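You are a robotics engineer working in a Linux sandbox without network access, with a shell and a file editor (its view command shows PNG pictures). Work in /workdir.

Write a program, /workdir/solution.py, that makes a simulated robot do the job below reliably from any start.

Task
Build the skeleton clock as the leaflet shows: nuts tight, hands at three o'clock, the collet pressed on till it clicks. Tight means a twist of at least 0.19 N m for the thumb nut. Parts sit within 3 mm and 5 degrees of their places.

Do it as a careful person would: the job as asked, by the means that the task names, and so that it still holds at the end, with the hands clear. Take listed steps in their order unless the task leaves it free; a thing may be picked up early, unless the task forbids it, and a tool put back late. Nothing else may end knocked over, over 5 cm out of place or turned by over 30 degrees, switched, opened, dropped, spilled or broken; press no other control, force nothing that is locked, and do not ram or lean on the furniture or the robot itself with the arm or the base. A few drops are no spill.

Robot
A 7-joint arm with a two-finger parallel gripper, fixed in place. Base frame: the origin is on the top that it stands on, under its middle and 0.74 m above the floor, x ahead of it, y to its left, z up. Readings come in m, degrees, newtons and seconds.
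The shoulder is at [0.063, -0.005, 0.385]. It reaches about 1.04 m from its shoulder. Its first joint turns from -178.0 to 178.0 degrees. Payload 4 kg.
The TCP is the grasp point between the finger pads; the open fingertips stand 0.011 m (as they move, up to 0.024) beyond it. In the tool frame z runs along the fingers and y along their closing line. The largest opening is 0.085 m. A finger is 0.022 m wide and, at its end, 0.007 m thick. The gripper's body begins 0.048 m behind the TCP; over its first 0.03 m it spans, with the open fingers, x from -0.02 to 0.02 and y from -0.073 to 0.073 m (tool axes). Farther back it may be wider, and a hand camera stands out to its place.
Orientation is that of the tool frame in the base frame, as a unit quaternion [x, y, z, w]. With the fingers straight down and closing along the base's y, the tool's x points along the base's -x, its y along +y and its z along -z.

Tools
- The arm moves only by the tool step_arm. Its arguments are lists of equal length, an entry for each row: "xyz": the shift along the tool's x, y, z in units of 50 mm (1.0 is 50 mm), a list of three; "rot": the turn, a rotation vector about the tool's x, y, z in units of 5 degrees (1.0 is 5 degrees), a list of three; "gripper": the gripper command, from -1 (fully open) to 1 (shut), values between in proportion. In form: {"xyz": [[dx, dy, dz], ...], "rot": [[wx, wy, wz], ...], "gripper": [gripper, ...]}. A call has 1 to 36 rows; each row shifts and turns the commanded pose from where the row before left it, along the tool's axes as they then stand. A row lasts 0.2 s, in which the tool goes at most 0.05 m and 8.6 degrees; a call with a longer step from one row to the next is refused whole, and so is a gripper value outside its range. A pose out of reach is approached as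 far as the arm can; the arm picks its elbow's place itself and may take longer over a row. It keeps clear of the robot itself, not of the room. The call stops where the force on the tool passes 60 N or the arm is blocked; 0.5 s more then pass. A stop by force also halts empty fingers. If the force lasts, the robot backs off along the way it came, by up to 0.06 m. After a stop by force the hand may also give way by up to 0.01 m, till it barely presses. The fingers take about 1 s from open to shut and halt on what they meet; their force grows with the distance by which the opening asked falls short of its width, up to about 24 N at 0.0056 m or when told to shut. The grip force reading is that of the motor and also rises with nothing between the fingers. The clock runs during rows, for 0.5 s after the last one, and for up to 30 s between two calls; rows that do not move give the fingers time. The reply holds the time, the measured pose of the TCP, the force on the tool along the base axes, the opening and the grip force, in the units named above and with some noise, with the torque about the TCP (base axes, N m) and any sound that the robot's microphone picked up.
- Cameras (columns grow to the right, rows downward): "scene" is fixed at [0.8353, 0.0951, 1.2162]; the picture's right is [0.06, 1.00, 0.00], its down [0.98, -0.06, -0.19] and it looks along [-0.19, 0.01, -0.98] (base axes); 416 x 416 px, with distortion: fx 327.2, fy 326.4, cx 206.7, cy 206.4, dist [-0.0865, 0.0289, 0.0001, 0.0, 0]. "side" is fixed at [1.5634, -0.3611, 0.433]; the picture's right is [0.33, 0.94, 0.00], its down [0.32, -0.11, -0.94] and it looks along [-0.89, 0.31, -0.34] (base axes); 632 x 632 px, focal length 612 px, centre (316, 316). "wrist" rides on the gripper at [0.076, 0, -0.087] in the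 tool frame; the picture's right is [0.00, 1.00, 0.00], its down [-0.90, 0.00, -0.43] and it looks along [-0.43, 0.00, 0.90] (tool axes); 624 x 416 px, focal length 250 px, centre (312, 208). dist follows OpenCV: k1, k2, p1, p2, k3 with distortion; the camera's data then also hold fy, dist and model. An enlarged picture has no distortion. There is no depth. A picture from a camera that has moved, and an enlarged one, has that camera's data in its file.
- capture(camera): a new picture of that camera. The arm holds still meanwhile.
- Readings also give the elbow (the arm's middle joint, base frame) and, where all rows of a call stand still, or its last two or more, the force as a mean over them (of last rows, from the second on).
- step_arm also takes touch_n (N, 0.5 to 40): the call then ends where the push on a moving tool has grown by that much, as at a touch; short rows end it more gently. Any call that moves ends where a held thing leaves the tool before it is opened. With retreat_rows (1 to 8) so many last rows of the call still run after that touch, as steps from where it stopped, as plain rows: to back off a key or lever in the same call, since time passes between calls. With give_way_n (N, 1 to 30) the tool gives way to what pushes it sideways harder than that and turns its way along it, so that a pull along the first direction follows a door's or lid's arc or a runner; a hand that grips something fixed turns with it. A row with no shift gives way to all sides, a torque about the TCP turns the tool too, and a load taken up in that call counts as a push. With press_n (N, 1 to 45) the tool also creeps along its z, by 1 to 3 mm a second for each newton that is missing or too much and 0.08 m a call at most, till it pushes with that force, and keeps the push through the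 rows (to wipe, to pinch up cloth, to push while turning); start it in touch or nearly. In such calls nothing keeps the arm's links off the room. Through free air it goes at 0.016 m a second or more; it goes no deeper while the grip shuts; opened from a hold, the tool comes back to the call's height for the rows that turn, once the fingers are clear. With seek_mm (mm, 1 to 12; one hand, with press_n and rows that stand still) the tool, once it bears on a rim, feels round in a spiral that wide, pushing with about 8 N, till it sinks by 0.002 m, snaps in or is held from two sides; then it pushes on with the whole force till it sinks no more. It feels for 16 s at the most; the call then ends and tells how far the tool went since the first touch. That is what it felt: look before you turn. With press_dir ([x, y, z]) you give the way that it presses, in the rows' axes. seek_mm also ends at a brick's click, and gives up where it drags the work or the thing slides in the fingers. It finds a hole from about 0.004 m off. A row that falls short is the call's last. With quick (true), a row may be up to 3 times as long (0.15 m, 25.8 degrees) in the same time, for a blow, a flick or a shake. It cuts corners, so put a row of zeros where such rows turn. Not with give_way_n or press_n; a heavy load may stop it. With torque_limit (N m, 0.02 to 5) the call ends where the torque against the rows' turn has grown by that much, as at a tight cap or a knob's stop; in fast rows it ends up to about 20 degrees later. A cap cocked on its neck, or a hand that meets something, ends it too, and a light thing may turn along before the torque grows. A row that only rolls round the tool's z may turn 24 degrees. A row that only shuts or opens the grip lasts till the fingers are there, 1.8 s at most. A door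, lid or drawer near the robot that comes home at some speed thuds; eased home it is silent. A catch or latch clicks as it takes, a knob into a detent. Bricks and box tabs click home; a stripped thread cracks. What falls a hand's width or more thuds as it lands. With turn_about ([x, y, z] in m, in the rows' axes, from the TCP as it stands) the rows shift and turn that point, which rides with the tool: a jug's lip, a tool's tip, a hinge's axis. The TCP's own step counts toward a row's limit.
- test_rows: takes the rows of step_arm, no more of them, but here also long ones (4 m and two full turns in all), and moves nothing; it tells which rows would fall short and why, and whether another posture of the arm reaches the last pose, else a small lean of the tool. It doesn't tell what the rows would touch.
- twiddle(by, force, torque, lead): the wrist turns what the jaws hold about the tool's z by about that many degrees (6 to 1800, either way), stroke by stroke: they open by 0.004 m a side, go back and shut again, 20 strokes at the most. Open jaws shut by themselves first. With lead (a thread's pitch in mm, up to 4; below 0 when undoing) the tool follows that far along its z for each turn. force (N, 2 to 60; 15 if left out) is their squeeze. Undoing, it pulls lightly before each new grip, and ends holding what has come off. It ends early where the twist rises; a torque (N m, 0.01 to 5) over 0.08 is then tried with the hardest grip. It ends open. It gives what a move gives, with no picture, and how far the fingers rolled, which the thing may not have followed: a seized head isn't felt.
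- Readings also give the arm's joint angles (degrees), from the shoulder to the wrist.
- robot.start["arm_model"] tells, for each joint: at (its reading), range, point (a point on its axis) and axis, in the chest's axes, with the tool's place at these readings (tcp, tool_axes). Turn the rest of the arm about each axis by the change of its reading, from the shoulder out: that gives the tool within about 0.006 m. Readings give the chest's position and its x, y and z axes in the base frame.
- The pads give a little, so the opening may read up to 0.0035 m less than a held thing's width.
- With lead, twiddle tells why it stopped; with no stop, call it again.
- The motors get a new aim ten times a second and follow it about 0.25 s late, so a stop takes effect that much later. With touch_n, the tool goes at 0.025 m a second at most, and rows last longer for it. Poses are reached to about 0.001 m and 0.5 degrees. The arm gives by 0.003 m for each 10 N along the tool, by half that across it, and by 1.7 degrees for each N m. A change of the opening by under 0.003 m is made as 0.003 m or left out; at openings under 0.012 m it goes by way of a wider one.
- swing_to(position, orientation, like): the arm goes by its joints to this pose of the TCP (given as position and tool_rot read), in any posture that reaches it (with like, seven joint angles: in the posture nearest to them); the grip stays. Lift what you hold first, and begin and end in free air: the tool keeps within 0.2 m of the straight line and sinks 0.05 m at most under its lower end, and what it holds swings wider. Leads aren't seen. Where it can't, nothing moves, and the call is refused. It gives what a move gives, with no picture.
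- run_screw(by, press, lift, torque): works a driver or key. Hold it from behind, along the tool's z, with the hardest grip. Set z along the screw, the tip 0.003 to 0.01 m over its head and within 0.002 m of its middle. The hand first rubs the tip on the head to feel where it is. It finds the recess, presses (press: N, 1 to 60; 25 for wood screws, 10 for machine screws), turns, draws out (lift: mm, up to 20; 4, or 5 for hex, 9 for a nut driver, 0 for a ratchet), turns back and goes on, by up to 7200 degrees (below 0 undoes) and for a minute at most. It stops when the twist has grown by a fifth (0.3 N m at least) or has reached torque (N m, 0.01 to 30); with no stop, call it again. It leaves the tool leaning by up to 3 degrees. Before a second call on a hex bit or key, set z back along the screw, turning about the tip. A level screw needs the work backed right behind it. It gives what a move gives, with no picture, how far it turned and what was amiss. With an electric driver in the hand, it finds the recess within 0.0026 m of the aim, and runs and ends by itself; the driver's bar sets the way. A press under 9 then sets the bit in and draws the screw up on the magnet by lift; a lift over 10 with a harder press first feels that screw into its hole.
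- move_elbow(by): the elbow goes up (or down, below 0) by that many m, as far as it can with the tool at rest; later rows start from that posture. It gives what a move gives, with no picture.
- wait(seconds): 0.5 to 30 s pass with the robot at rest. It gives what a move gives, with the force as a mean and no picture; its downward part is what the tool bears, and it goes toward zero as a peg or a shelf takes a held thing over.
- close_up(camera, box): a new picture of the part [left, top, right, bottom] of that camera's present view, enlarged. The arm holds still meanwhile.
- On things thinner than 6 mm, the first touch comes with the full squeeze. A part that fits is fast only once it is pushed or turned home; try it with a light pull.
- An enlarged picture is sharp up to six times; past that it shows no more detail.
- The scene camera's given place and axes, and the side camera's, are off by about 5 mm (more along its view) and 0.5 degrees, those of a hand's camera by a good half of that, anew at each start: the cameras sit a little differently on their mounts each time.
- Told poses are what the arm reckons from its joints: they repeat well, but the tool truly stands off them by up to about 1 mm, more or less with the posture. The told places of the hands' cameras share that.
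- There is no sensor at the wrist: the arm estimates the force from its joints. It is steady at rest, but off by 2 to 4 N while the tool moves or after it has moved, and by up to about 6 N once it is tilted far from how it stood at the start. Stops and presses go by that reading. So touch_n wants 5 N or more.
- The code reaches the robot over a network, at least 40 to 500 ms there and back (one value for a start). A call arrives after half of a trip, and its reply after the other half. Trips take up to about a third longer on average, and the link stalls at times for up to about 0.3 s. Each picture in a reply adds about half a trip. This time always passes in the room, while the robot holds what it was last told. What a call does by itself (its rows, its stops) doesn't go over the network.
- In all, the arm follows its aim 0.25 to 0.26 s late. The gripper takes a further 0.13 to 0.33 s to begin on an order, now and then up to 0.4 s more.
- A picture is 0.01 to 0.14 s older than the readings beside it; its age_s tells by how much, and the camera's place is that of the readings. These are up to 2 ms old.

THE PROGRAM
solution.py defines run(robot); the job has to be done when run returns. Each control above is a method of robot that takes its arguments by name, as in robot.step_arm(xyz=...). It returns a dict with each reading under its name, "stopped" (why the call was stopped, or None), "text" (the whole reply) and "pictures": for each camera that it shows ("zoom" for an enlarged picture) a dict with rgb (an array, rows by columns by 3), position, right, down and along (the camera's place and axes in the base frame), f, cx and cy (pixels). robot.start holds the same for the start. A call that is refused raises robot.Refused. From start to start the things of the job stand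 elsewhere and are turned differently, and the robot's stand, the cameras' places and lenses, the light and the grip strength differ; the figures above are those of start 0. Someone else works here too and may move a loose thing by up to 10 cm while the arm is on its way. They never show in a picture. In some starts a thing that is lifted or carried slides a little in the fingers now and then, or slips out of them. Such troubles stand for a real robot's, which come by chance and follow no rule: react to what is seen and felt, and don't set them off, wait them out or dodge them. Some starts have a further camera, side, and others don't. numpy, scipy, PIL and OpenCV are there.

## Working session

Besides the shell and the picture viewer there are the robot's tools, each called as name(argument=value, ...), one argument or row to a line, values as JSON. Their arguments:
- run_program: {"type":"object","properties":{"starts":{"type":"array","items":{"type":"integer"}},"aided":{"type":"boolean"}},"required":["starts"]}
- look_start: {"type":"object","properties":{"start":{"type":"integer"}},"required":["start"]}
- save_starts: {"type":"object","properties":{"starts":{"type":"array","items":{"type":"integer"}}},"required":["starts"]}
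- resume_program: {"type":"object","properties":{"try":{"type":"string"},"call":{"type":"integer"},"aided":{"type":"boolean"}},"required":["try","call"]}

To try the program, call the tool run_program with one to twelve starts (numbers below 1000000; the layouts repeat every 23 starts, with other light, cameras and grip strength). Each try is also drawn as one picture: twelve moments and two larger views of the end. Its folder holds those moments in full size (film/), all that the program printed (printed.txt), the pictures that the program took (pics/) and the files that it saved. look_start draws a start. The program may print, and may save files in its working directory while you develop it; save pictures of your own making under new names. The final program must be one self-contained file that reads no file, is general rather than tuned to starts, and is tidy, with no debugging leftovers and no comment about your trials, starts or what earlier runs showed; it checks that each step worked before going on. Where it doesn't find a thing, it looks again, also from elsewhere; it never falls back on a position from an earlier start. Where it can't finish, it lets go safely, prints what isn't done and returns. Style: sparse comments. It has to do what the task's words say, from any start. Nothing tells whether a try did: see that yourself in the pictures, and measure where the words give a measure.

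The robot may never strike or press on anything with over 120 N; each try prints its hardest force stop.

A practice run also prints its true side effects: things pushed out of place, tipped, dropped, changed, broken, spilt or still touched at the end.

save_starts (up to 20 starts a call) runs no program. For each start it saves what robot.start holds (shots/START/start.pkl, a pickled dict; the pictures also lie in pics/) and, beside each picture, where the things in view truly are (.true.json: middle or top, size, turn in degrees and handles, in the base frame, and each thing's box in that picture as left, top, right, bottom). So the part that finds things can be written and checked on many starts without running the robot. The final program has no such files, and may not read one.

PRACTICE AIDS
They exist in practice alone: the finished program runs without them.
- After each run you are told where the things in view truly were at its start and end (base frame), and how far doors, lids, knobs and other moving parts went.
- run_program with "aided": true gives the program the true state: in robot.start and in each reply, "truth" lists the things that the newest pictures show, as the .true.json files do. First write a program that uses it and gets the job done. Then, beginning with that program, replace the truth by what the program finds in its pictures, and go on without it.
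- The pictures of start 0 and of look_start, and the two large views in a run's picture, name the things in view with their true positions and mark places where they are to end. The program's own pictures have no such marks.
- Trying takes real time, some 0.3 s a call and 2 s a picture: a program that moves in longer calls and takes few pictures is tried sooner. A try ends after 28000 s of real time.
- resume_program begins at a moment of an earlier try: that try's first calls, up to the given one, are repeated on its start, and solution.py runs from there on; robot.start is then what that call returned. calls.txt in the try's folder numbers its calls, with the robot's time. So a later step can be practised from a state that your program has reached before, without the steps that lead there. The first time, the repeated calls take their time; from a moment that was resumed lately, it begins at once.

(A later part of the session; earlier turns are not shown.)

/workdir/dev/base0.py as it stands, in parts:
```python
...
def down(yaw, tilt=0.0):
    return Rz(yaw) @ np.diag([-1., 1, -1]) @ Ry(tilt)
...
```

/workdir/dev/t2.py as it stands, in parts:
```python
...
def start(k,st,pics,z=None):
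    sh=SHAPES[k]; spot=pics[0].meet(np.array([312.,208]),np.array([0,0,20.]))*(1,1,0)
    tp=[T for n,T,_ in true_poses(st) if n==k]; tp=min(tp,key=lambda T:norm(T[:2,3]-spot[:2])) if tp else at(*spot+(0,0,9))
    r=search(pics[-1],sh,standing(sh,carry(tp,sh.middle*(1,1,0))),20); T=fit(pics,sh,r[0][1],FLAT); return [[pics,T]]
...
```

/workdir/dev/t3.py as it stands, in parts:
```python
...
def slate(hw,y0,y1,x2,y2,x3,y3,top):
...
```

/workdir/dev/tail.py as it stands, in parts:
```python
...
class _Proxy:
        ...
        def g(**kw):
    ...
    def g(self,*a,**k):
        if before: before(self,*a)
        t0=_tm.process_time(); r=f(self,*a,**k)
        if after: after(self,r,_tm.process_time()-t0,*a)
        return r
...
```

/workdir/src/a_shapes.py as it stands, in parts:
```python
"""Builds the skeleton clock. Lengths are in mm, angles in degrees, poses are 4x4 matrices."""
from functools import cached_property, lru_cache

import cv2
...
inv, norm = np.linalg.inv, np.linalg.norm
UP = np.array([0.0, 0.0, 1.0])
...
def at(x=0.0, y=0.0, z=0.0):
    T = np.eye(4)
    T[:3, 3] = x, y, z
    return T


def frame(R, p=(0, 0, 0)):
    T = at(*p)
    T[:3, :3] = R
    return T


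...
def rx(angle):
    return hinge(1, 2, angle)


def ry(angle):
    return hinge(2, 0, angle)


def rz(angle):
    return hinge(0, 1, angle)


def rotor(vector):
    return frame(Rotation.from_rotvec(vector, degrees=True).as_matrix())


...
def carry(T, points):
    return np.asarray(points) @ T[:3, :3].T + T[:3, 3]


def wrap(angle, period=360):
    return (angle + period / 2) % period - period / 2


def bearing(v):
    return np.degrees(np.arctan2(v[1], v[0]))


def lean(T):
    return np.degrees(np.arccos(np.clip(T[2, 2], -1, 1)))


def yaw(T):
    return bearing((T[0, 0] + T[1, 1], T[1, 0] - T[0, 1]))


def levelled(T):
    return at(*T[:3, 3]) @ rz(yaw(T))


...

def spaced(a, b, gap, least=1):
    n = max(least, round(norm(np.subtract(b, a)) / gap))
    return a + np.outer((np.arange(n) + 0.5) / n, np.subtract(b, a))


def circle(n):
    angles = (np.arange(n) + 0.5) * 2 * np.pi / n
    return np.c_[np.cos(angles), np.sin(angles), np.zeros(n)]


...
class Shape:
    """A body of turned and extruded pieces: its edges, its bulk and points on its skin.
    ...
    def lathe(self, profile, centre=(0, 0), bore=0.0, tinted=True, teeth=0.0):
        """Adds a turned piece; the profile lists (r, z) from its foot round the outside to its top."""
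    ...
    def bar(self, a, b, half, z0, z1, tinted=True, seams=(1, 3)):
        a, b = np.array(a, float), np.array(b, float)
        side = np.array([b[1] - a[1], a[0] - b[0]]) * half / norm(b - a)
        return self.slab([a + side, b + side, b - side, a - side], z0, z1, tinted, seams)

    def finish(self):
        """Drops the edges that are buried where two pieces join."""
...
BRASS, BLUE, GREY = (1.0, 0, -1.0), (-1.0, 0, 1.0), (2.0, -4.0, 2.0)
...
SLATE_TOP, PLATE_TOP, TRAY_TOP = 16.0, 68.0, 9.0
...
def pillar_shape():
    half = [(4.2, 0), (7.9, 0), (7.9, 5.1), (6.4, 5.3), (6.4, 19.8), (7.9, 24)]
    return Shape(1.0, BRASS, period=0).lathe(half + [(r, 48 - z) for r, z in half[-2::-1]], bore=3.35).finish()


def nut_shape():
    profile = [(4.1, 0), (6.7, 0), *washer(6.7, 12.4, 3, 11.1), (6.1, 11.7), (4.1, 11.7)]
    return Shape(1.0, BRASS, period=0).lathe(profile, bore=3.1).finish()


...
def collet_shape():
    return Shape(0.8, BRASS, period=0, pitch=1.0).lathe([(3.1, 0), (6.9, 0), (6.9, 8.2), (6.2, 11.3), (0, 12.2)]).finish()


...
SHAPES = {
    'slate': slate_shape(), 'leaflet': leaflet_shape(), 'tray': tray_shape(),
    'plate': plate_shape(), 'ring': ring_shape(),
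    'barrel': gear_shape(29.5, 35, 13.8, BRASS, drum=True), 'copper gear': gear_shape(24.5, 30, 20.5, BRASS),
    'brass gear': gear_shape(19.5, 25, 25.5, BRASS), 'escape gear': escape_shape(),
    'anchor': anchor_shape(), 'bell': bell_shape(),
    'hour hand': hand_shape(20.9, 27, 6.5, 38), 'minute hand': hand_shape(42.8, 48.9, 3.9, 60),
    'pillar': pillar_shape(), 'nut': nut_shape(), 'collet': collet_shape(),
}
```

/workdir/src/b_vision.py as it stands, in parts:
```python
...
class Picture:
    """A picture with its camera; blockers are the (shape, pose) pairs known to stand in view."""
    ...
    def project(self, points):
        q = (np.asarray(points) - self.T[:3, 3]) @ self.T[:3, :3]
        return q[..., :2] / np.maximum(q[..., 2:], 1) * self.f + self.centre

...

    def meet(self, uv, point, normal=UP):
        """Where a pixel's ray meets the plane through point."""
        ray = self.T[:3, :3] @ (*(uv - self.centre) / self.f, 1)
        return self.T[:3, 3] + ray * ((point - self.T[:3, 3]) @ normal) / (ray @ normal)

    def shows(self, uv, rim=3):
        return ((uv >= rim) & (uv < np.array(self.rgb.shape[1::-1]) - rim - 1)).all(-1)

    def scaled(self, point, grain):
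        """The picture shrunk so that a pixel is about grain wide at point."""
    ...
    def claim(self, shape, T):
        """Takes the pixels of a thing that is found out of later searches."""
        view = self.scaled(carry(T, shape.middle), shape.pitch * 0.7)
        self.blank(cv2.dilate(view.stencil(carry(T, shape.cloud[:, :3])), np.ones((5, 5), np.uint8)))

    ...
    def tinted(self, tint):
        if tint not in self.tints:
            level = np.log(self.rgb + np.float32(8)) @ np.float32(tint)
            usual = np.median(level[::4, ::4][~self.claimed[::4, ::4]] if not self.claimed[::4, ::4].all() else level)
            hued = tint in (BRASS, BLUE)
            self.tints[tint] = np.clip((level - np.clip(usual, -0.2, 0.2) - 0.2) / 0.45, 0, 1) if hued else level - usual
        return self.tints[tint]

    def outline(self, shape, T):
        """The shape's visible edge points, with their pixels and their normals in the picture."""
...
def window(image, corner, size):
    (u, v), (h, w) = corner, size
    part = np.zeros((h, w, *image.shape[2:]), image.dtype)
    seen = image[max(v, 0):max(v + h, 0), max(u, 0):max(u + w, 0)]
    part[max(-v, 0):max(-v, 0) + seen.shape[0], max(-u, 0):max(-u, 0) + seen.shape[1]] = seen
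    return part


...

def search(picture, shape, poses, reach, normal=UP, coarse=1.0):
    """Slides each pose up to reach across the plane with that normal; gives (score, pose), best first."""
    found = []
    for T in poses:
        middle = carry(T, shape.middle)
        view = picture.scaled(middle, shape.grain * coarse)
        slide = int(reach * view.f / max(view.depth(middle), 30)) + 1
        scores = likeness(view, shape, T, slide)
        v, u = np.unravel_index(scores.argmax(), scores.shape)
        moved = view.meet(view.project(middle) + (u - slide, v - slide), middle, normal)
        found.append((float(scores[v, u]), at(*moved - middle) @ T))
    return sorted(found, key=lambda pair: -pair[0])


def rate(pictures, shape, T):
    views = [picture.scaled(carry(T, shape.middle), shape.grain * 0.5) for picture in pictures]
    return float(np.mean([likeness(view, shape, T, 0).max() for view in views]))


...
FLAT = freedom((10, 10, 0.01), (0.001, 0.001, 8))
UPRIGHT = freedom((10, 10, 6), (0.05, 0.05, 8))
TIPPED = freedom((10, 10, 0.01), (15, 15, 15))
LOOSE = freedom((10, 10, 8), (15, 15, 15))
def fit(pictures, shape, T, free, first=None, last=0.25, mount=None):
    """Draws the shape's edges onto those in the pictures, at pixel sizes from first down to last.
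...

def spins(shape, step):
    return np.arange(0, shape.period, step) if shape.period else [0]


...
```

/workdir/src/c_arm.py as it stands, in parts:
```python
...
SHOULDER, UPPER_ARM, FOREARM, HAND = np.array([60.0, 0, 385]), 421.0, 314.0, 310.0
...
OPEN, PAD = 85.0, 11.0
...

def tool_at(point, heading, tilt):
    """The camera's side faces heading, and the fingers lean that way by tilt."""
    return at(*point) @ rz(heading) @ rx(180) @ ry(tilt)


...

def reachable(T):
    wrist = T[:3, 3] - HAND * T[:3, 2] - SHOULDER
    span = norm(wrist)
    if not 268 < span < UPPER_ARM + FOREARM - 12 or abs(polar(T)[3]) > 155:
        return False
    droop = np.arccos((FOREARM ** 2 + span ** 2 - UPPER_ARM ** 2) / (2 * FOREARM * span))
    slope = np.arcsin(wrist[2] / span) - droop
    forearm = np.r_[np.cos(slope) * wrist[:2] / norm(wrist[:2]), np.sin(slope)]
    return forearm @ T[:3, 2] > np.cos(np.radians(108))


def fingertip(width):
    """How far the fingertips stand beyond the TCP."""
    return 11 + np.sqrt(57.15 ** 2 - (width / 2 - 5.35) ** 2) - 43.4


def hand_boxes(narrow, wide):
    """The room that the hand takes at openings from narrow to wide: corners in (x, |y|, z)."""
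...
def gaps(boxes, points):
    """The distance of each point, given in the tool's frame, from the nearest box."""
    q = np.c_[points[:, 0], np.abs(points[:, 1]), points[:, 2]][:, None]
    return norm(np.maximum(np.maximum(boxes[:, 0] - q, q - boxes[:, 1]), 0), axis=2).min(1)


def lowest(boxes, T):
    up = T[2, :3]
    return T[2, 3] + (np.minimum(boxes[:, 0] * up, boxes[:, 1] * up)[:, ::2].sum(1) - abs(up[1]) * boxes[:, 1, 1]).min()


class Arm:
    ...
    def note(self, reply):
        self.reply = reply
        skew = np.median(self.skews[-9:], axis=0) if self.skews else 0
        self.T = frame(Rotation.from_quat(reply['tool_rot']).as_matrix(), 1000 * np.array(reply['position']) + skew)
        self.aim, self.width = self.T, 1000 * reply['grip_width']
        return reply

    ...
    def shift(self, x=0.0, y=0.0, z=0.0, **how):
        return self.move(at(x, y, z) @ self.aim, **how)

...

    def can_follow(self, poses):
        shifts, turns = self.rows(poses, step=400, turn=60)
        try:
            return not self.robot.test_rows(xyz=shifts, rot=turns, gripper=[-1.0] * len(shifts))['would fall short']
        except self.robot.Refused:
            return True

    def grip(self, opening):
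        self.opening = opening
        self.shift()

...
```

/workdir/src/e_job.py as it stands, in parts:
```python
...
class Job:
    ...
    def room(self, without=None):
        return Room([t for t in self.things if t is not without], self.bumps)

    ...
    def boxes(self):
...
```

View /workdir/tmp/m.png

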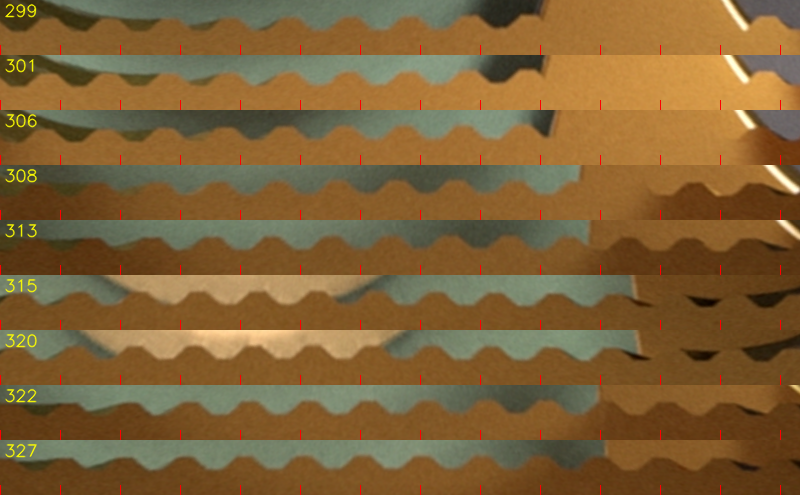

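```bash
cd /workdir; python3 - <<'E'
p='src/a_shapes.py'; s=open(p).read()
s=s.replace("from functools import cached_property, lru_cache\n","from collections import Counter, namedtuple\nfrom functools import cached_property, lru_cache, partial\n")
s=s.replace("'pillar': pillar_shape(), 'nut': nut_shape(), 'collet': collet_shape(),\n","'pillar': pillar_shape(), 'nut': nut_shape(), 'collet': collet_shape(),\n    'peg': Shape(0.6, None, period=0, pitch=0.7).lathe([(1.9, 0), (1.9, 12.5), (1, 14)]).finish(),\n")
s=s.replace('''def spaced(a''','''def flat(v):
    return norm(np.asarray(v)[..., :2], axis=-1)


def spaced(a''')
open(p,'w').write(s)

p='src/b_vision.py'; s=open(p).read()
s=s[:s.index("def spins(shape")]+'''def spins(shape, coarse):
    step = np.degrees(2.5 * shape.grain * coarse / shape.radius)
    return np.arange(0, shape.period, step) if shape.period else [0]


def standing(shape, spot, coarse=1.0):
    """Upright poses at every turn that looks different, with the middle over spot."""
    return [at(*spot) @ rz(a) @ at(*-shape.middle * (1, 1, 0)) for a in spins(shape, coarse)]


@lru_cache(maxsize=None)
def low_attitudes(shape, coarse):
    poses = []
    for tilt in range(15, 181, 15):
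        for spin in spins(shape, coarse):
            T = ry(tilt) @ rz(spin) @ at(*-shape.middle)
            T = at(z=-carry(T, shape.cloud[::3, :3])[:, 2].min()) @ T
            count = max(1, round(24 * np.sin(np.radians(tilt))))
            poses += [rz(a) @ T @ rz(-a * (shape.period < 360)) for a in np.arange(count) * 360 / count]
    heights = np.array([carry(T, shape.middle)[2] for T in poses])
    return np.array(poses)[heights < max(0.55 * shape.radius, heights.min() + 8)]


def tumbled(shape, spot, coarse=1.0):
    """Poses in the attitudes that a fallen thing may rest in."""
    return at(*spot) @ low_attitudes(shape, coarse)


def stitched(tiles):
    """One picture from enlarged parts of a fixed camera's view."""
    corners = np.array([np.round(-tile.centre) for tile in tiles]).astype(int)
    size = corners.max(0) - corners.min(0) + tiles[0].rgb.shape[1::-1]
    whole = Picture(np.zeros((size[1], size[0], 3), np.uint8), tiles[0].f, -corners.min(0), tiles[0].T)
    for tile in tiles:
        k = tile.f / whole.f
        back = np.c_[k * np.eye(2), tile.centre - k * whole.centre]
        cv2.warpAffine(tile.rgb, back, tuple(size), whole.rgb, cv2.INTER_LINEAR | cv2.WARP_INVERSE_MAP,
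                       cv2.BORDER_TRANSPARENT)
    return whole


def promising(picture, shape, spot, reach):
    """Whether there is anything of the shape's colour around spot that is not yet accounted for."""
    view = picture.scaled(spot, shape.grain)
    if view.depth(spot) < 30:
        return False
    half = int((reach + 3) * view.f / view.depth(spot)) + 1
    area = np.round(view.project(spot + shape.middle[2] * UP)).astype(int) - half, (2 * half, 2 * half)
    if shape.tint is None:
        marks = norm(window(view.field, *area), axis=2) > 0.5
    else:
        marks = window(view.tinted(shape.tint), *area) > (0.8 if shape.tint in (BRASS, BLUE) else 0.3)
    return (marks & ~window(view.claimed, *area)).sum() > 30


def plain(name):
    """The score from which a thing of this kind counts as seen."""
    return 0.6 if SHAPES[name].tint else 0.33


def discover(picture, names, centre, radius, surplus, fallen=False):
    """Finds things of these kinds within radius of centre, the plainest first: (score, name, pose)."""
    def best_in(name, spot, reach):
        shape, spot, rated = SHAPES[name], np.array(spot), [(0, None)]
        if not promising(picture, shape, spot, reach):
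            return rated[0]
        poses = standing(shape, spot)
        if name == 'leaflet':
            ray = (picture.T[:3, 3] - spot) / norm(picture.T[:3, 3] - spot)
            poses = [T for T in poses if (T @ rx(60))[:3, 2] @ ray > 0.25]
        trials = [(pair, FLAT, 1.0) for pair in search(picture, shape, poses, reach + 2)[:2]]
        if fallen and shape.radius < 50:
            trials += [(pair, TIPPED, 1.6) for pair in search(picture, shape, tumbled(shape, spot, 1.8), reach + 2, 1.4)[:4]]
        for (score, T), free, coarse in trials:
            if score > 0.7 * plain(name):
                T = fit([picture], shape, T, free, shape.grain * coarse, shape.grain / 3)
                whole = picture.shows(picture.project(carry(T, shape.cloud[::9, :3]))).mean()
                rated.append((rate([picture], shape, T) * whole - 0.04 * (free is TIPPED), T))
        return max(rated, key=lambda pair: pair[0])

    def evidence(cell):
        return (cells[cell][0] - plain(cell[0]) - surplus) * np.sqrt(SHAPES[cell[0]].radius)

    cells, grid = {}, at(centre[0], centre[1], 7) @ rz(bearing(picture.T[:2, 0]))
    for name in sorted(set(names)):
        reach = min(int(np.clip(35 * SHAPES[name].grain, 35, 160)), int(0.2 * max(picture.depth(grid[:3, 3]), 60)))
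        count = (radius + reach - 1) // (2 * reach)
        for x, y in 2 * reach * (np.indices((2 * count + 1,) * 2).reshape(2, -1).T - count):
            cell = name, tuple(carry(grid, (x, y, 0))), reach
            if np.hypot(x, y) < radius + reach:
                cells[cell] = best_in(*cell)
    names, found = list(names), []
    while cells and evidence(max(cells, key=evidence)) > 0:
        name = max(cells, key=evidence)[0]
        score, T = cells[max(cells, key=evidence)]
        found.append((score, name, T))
        names.remove(name)
        picture.claim(SHAPES[name], T)
        for cell, (_, other) in list(cells.items()):
            if cell[0] not in names:
                del cells[cell]
            elif other is not None and flat(other[:, 3] - T[:, 3]) < SHAPES[name].radius + SHAPES[cell[0]].radius + 30:
                cells[cell] = best_in(*cell)
    return found


def upright_near(picture, shape, spot, reach):
    coarse = min(1, 2.5 / shape.grain)
    T = search(picture, shape, standing(shape, spot, coarse), reach, coarse)[0][1]
    return fit([picture], shape, T, FLAT, shape.grain * coarse, 0.5)


def fallen_near(picture, shape, spot, reach):
    """The few likeliest poses of a thing that has fallen over near spot."""
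    poses = []
    for _, T in search(picture, shape, tumbled(shape, spot, 1.8), reach, 1.4):
        if len(poses) < 5 and all(T[:3, 2] @ other[:3, 2] < 0.9 for other in poses):
            poses.append(T)
    return [fit([picture], shape, T, TIPPED, 1.6 * shape.grain, 0.5) for T in poses]


def triangulate(pictures, shape, T):
    """The pose near T on which views from several sides agree."""
    middle = carry(T, shape.middle)
    A, b = 0.01 * np.eye(3), 0.01 * middle
    for picture in pictures:
        eye = picture.T[:3, 3]
        ray = carry(search(picture, shape, [T], 14, 0.7)[0][1], shape.middle) - eye
        across = np.eye(3) - np.outer(ray, ray) / (ray @ ray)
        A, b = A + across, b + across @ eye
    T = fit(pictures, shape, at(*np.linalg.solve(A, b) - middle) @ T, LOOSE, 0.7 * shape.grain)
    if lean(T) < np.degrees(1.3 / shape.radius) + 1:
        T = fit(pictures, shape, levelled(T), UPRIGHT, 0.5)
    return T


def table_mask(picture, slate):
    """The pixels of the table's own colour, and those within its outline."""
    view = picture.scaled(slate[:3, 3], 5)
    colour = np.log(view.rgb + np.float32(8))
    hue = colour - colour.mean(2, keepdims=True)
    uv = view.project(carry(slate, circle(60) * (100, 165, 0) + (0, 36, 0)))
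    u, v = np.round(uv[view.shows(uv)]).astype(int).T
    alike = np.uint8(norm(hue - np.median(hue[v, u], axis=0), axis=2) < 0.09)
    alike = cv2.morphologyEx(alike, cv2.MORPH_OPEN, np.ones((5, 5), np.uint8))
    _, labels, stats, _ = cv2.connectedComponentsWithStats(cv2.dilate(alike, np.ones((9, 9), np.uint8)))
    within = np.ones_like(alike)
    if len(stats) > 1:
        hull = cv2.convexHull(cv2.findNonZero(np.uint8(labels == 1 + stats[1:, cv2.CC_STAT_AREA].argmax())))
        within = cv2.fillConvexPoly(0 * alike, hull, 1)
    return [cv2.resize(mask, picture.rgb.shape[1::-1], interpolation=cv2.INTER_NEAREST) > 0 for mask in (alike & within, within)]
'''
s=s.replace('''def search(picture, shape, poses, reach, normal=UP, coarse=1.0):
    """Slides each pose up to reach across the plane with that normal; gives (score, pose), best first."""''','''def search(picture, shape, poses, reach, coarse=1.0):
    """Slides each pose up to reach across the table; gives (score, pose), best first."""''')
s=s.replace("(u - slide, v - slide), middle, normal)","(u - slide, v - slide), middle[2])")
s=s.replace('''    def meet(self, uv, point, normal=UP):
        """Where a pixel's ray meets the plane through point."""
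        ray = self.T[:3, :3] @ (*(uv - self.centre) / self.f, 1)
        return self.T[:3, 3] + ray * ((point - self.T[:3, 3]) @ normal) / (ray @ normal)
''','''    def meet(self, uv, height):
        """Where a pixel's ray comes down to that height."""
        ray = self.T[:3, :3] @ (*(uv - self.centre) / self.f, 1)
        return self.T[:3, 3] + ray * (height - self.T[2, 3]) / min(ray[2], -0.05)

    def value(self, image, points):
        uv = self.project(points)
        u, v = np.round(uv * self.shows(uv)[:, None]).astype(int).T
        return image[v, u] * self.shows(uv)

    def copy(self):
        return Picture(self.rgb, self.f, self.centre, self.T, self.blockers)
''')
open(p,'w').write(s)

p='src/c_arm.py'; s=open(p).read()
old=s[s.index("def tool_at"):s.index("def reachable")]
s=s.replace(old,'''def tool_at(point, heading, tilt, roll=0.0):
    """The camera's side faces heading; the fingers lean that way by tilt and across it by roll."""
    return at(*point) @ rz(heading) @ rx(180 + roll) @ ry(tilt)


def azimuth(point):
    return bearing(point[:2] - SHOULDER[:2])


def polar(T):
    """A tool pose as azimuth, radius, height, heading from the azimuth, tilt and roll."""
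    tilt, roll = np.degrees([np.arctan2(T[2, 0], -T[2, 2]), np.arcsin(np.clip(-T[2, 1], -1, 1))])
    heading = wrap(bearing(T[:2, 1]) + 90 - azimuth(T[:, 3]))
    return np.array([azimuth(T[:, 3]), flat(T[:3, 3] - SHOULDER), T[2, 3], heading, tilt, roll])


def from_polar(turn, radius, height, heading=0.0, tilt=0.0, roll=0.0):
    return tool_at(carry(at(*SHOULDER[:2]) @ rz(turn), (radius, 0, height)), turn + heading, tilt, roll)


''')
old=s[s.index("    def can_follow"):s.index("    def grip")]
s=s.replace(old,'''    def lower(self, depth, step=4.0):
        """Goes down till it bears on something; tells whether it does."""
        goal, idle = self.aim[2, 3] - depth, self.push
        for _ in range(4):
            if not self.shift(z=goal - self.aim[2, 3], step=step, rest=2, touch_n=8) or self.push > idle + 4:
                break
        return self.push > idle + 2.5

    def straighten(self):
        """Raises the elbow where it has drifted aside."""
        if abs(self.reply['joint angles'][2]) > 30:
            self.note(self.robot.move_elbow(by=0.2))

''')
s=s.replace("self.aim, self.width = self.T, 1000 * reply['grip_width']","self.aim, self.width, self.push = self.T, 1000 * reply['grip_width'], reply['ft_force'][2]")
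open(p,'w').write(s)
E
cat > src/d_plan.py <<'E'


# ---------------------------------------------------------------- planning

# A place to pinch: its middle, its width, how far the fingers may pass it, the direction of a bar.
Hold = namedtuple('Hold', 'point width depth along', defaults=[None])
HUB = Hold((0, 0, 40), 12, 10)
BOSS = [Hold((0, 0, 6.3), 14, 4.5), Hold((0, 0, 8.3), 14, 3)]
HOLDS = {
    'pillar': [Hold((0, 0, 36), 15.8, 14)], 'nut': [Hold((0, 0, 7), 24.8, 4.5)], 'collet': [Hold((0, 0, 6), 13.8, 4.5)],
    'barrel': [HUB, Hold((0, 0, 15.3), 71.4, 7)], 'copper gear': [HUB, Hold((0, 0, 22), 61.4, 7)],
    'brass gear': [HUB, Hold((0, 0, 27), 51.4, 7)], 'escape gear': [HUB, Hold((0, 0, 32), 43, 7)],
    'anchor': [HUB, Hold((0, 0, 16), 12, 10)], 'bell': [Hold((0, 0, 24.5), 14, 3), Hold((0, 0, 4), 51.4, 3)],
    'hour hand': BOSS, 'minute hand': BOSS, 'plate': [Hold((0, -22, 2), 12, 4.5, 90)],
    'ring': [Hold((0, -22.7, 8.5), 6, 4.5, 90), Hold((23, 0, 8.5), 6, 4.5, 0), Hold((-23, 0, 8.5), 6, 4.5, 0)],
}
PLAY = 7.0
DEPTHS = [(11, 14), (11, 10), (11, 7), (11, 4.5), (8, 6), (8, 4.5), (11, 3), (6, 4.5), (8, 3), (5, 3), (4, 2)]
MOST_TILT = {'nut': 3, 'collet': 3, 'plate': 27, 'ring': 27}


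@lru_cache(maxsize=None)
def bulk(name):
    shape = SHAPES[name]
    _, first = np.unique(np.floor(shape.cloud[:, :3] / (1.6 * shape.pitch)), axis=0, return_index=True)
    return shape.cloud[first, :3]


def stand_points():
    plate = np.mgrid[0:134:7, -128:223:7, 68:101:16].reshape(3, -1).T
    column = [circle(30) * 55 + (60, 0, z) for z in range(100, 440, 15)]
    foot = [circle(100) * 125 + (0, 0, z) for z in range(0, 68, 10)]
    return np.concatenate([plate, *column, *foot])


class Thing:
    def __init__(self, name, T):
        self.name, self.shape, self.T = name, SHAPES[name], T
        self.fitted, self.doubt, self.trouble = False, 5.0, 0

    @property
    def middle(self):
        return carry(self.T, self.shape.middle)

    @property
    def points(self):
        return carry(self.T, bulk(self.name))

    @property
    def obstacle(self):
        """Its points, and the margin to keep from them."""
        if self.name == 'tray':
            return self.points - 2.5 * UP, 2.0
        return self.points, self.doubt + 10 * (self.name == 'leaflet')


class Room:
    """What the hand has to keep clear of."""
    STAND = stand_points()

    def __init__(self, things=(), bumps=()):
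        self.parts = [(self.STAND, 6.0)] + [(bump, 1.0) for bump in bumps] + [thing.obstacle for thing in things]
        self.balls = np.array([(*p.mean(0), norm(p - p.mean(0), axis=1).max() + margin) for p, margin in self.parts])

    def crowding(self, T, boxes, least=0.7, easy=8.0):
        """A cost for nearness to things, infinite where the hand comes nearer than least."""
        back, cost = inv(T), 0.0
        low, high = boxes[:, 0].min(0), boxes[:, 1].max(0)
        low[1] = -high[1]
        for i in np.nonzero(gaps(boxes, carry(back, self.balls[:, :3])) < self.balls[:, 3] + easy)[0]:
            points, margin = carry(back, self.parts[i][0]), self.parts[i][1]
            points = points[((points > low - easy - margin) & (points < high + easy + margin)).all(1)]
            gap = gaps(boxes, points).min(initial=1e3) - margin
            if gap < least:
                return np.inf
            cost += max(0, easy - gap) ** 2 / easy
        return cost

    def clear(self, T, boxes, least):
        return self.crowding(T, boxes, least, least) < np.inf

    def in_sight(self, eye, point):
        ray = eye - point
        for points, _ in self.parts:
            along = (points - point) @ ray / (ray @ ray)
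            if ((norm(points - point - np.outer(along, ray), axis=1) < 14) & (along > 0.25) & (along < 1)).any():
                return False
        return True

    def route(self, start, goal, boxes):
        """Poses from start to goal: up, across at the lowest height that is clear, and down."""
        def column(end, height):
            """Where to go up or down, so as to miss the stand's overhang."""
            for out in (0, 40, 80):
                foot = end + (0, out, 0, 0, 0, 0)
                if all(stand.clear(from_polar(*foot[:2], z, *foot[3:]), boxes, 0.5) for z in np.linspace(end[2], height, 6)):
                    return foot
            return end

        stand, ends = Room(), (polar(start), polar(goal))
        least = 75 if flat(goal[:, 3] - start[:, 3]) > 160 else 18
        for height in max(start[2, 3], goal[2, 3]) + np.array([0, 20, 45, 75, 110, 150, 200, 260]):
            a, b = (column(end, height) for end in ends)
            change = np.abs(b - a) * (np.radians(max(a[1], b[1])), 1, 0, 5, 5, 5)
            n = int(max(norm(change[:2]), norm(change[3:])) / 38) + 1
            across = [from_polar(*c[:2], height, *c[3:]) for c in np.linspace(a, b, n + 1)]
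            if all(lowest(boxes, T) > least and self.clear(T, boxes, 10) for T in across[1:-1]):
                if all(self.clear(T, boxes, 0.5) for T in (across[0], across[-1])):
                    break
        return [from_polar(*a)] * (a[1] > ends[0][1]) + across + [from_polar(*b)] * (b[1] > ends[1][1]) + [goal]


def squared(held, hold):
    """The pose in the tool that a thing takes once the fingers have shut on it."""
    if hold.along is None:
        axis = held[:3, 2]
        aligned = axis * (1, 0, 1)
    else:
        axis = (held @ rz(hold.along))[:3, 1]
        aligned = axis * (0, 1, 0)
    point = carry(held, hold.point)
    turn = Rotation.align_vectors([aligned], [axis])[0].as_matrix()
    return frame(turn, point * (1, 0, 1)) @ at(*-point) @ held


class Grasp:
    """A tool pose at a thing, with the thing's pose in the tool and where it is to go."""

    def __init__(self, thing, hold, tool):
        self.thing, self.hold, self.tool, self.held = thing, hold, tool, inv(tool) @ thing.T
        self.opening = float(np.clip(hold.width + PLAY, 14, OPEN))
        self.boxes = hand_boxes(hold.width + 2.2, self.opening + 1)
        self.cost = self.goal = self.aside = None
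        self.tries = 0


def awkwardness(T):
    heading, tilt, roll = polar(T)[3:]
    return (heading / 50) ** 2 + (1 + abs(heading) / 90) * abs(tilt) / 8 + abs(roll)


def pinch(thing, hold, floor, heading, tilt, roll):
    """The deepest grasp from that direction that is clear of the thing's other pieces and of the floor."""
    for across, depth in DEPTHS:
        if depth <= hold.depth and (across == PAD or tilt):
            offset = at((PAD - across) * np.sign(tilt), 0, depth - fingertip(hold.width))
            grasp = Grasp(thing, hold, tool_at(carry(thing.T, hold.point), heading, tilt, roll) @ offset)
            if not reachable(grasp.tool):
                break
            if lowest(grasp.boxes, grasp.tool) > floor + 1.4:
                if gaps(grasp.boxes, carry(grasp.held, bulk(thing.name))).min() > 0.5:
                    grasp.cost = 0.5 * (PAD - across) + 6 * (1 - depth / hold.depth)
                    grasp.held = squared(grasp.held, hold)
                    return grasp


def grasps(thing, room, tilt):
    floor = min(thing.points[:, 2].min(), TRAY_TOP + 1) if thing.name == 'plate' else thing.points[:, 2].min()
    for rank, hold in enumerate(HOLDS[thing.name]):
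        if hold.along is not None:
            ways = [(yaw(thing.T) + hold.along + a, roll) for a in (0, 180) for roll in (0, -5, 5, -9, 9)]
        elif 12 < lean(thing.T) < 168:
            ways = [(bearing(thing.T[:2, 2]) + a, 0) for a in (0, 180)]
        elif rank and lean(thing.T) < 90:
            continue
        else:
            ways = [(azimuth(thing.middle) + a, 0) for a in range(-150, 151, 15)]
        for heading, roll in ways:
            grasp = pinch(thing, hold, floor, heading, tilt, roll)
            if grasp and reachable(at(z=50) @ grasp.tool):
                grasp.cost += 2 * rank + awkwardness(grasp.tool) + room.crowding(grasp.tool, grasp.boxes)
                if grasp.cost < np.inf and all(room.clear(at(z=z) @ grasp.tool, grasp.boxes, 0.7) for z in (20, 50)):
                    yield grasp


def seats(pose, grasp):
    """The poses in which the held thing looks as it does at its seat."""
    return [pose @ rz(a) for a in range(0, 360, grasp.thing.shape.period or 15)]


def rests(spots, slant, grasp):
    """Poses in which the held thing, leaning by slant, rests on one of the spots."""
    across, poses = grasp.held[1, :3] * (1, 1, 0), []
    for sign in (1, -1) if slant else (1,):
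        T = rz(-90 - bearing(across)) @ rotor(sign * slant * across / norm(across)) @ at(*-grasp.thing.shape.middle)
        T = at(z=-carry(T, bulk(grasp.thing.name))[:, 2].min()) @ T
        if (T @ inv(grasp.held))[2, 2] < -0.4:
            poses += [at(*spot) @ rz(azimuth(spot) + a) @ T for spot in spots for a in range(-90, 91, 30)]
    return poses


def best_goal(grasp, goals, room, most_tilt):
    """The cost and the pose of the handiest of these goals for the held thing."""
    best, back = (np.inf, None), inv(grasp.held)
    for cost, i in sorted((awkwardness(goal @ back), i) for i, goal in enumerate(goals)):
        T = goals[i] @ back
        if cost > best[0] or 180 - lean(T) > most_tilt:
            break
        floor = carry(goals[i], bulk(grasp.thing.name))[:, 2].min() - 10 * (grasp.thing.name == 'plate')
        if reachable(T) and reachable(at(z=70) @ T) and lowest(grasp.boxes, T) > floor + 0.7:
            best = min(best, (cost + room.crowding(T, grasp.boxes), goals[i]), key=lambda pair: pair[0])
    return best


def plan(thing, goals, room, most_tilt, now):
    """The handiest grasp that takes the thing to one of goals(grasp), or None."""
    best = None
    for tilt in sorted(range(-45, 66, 5), key=abs):
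        if best and abs(tilt) / (4 if lean(thing.T) < 12 else 8) > best.cost:
            break
        options = list(grasps(thing, room, tilt))
        for grasp in options:
            grasp.cost += abs(polar(grasp.tool)[3] - polar(now)[3]) / 60
        for grasp in sorted(options, key=lambda g: g.cost)[:None if thing.shape.period == 360 else 4]:
            if not best or grasp.cost < best.cost:
                cost, grasp.goal = best_goal(grasp, goals(grasp), room, most_tilt)
                grasp.cost += cost
                if grasp.cost < (best.cost if best else np.inf):
                    best = grasp
    return best
E
```

```text
(no output)
```

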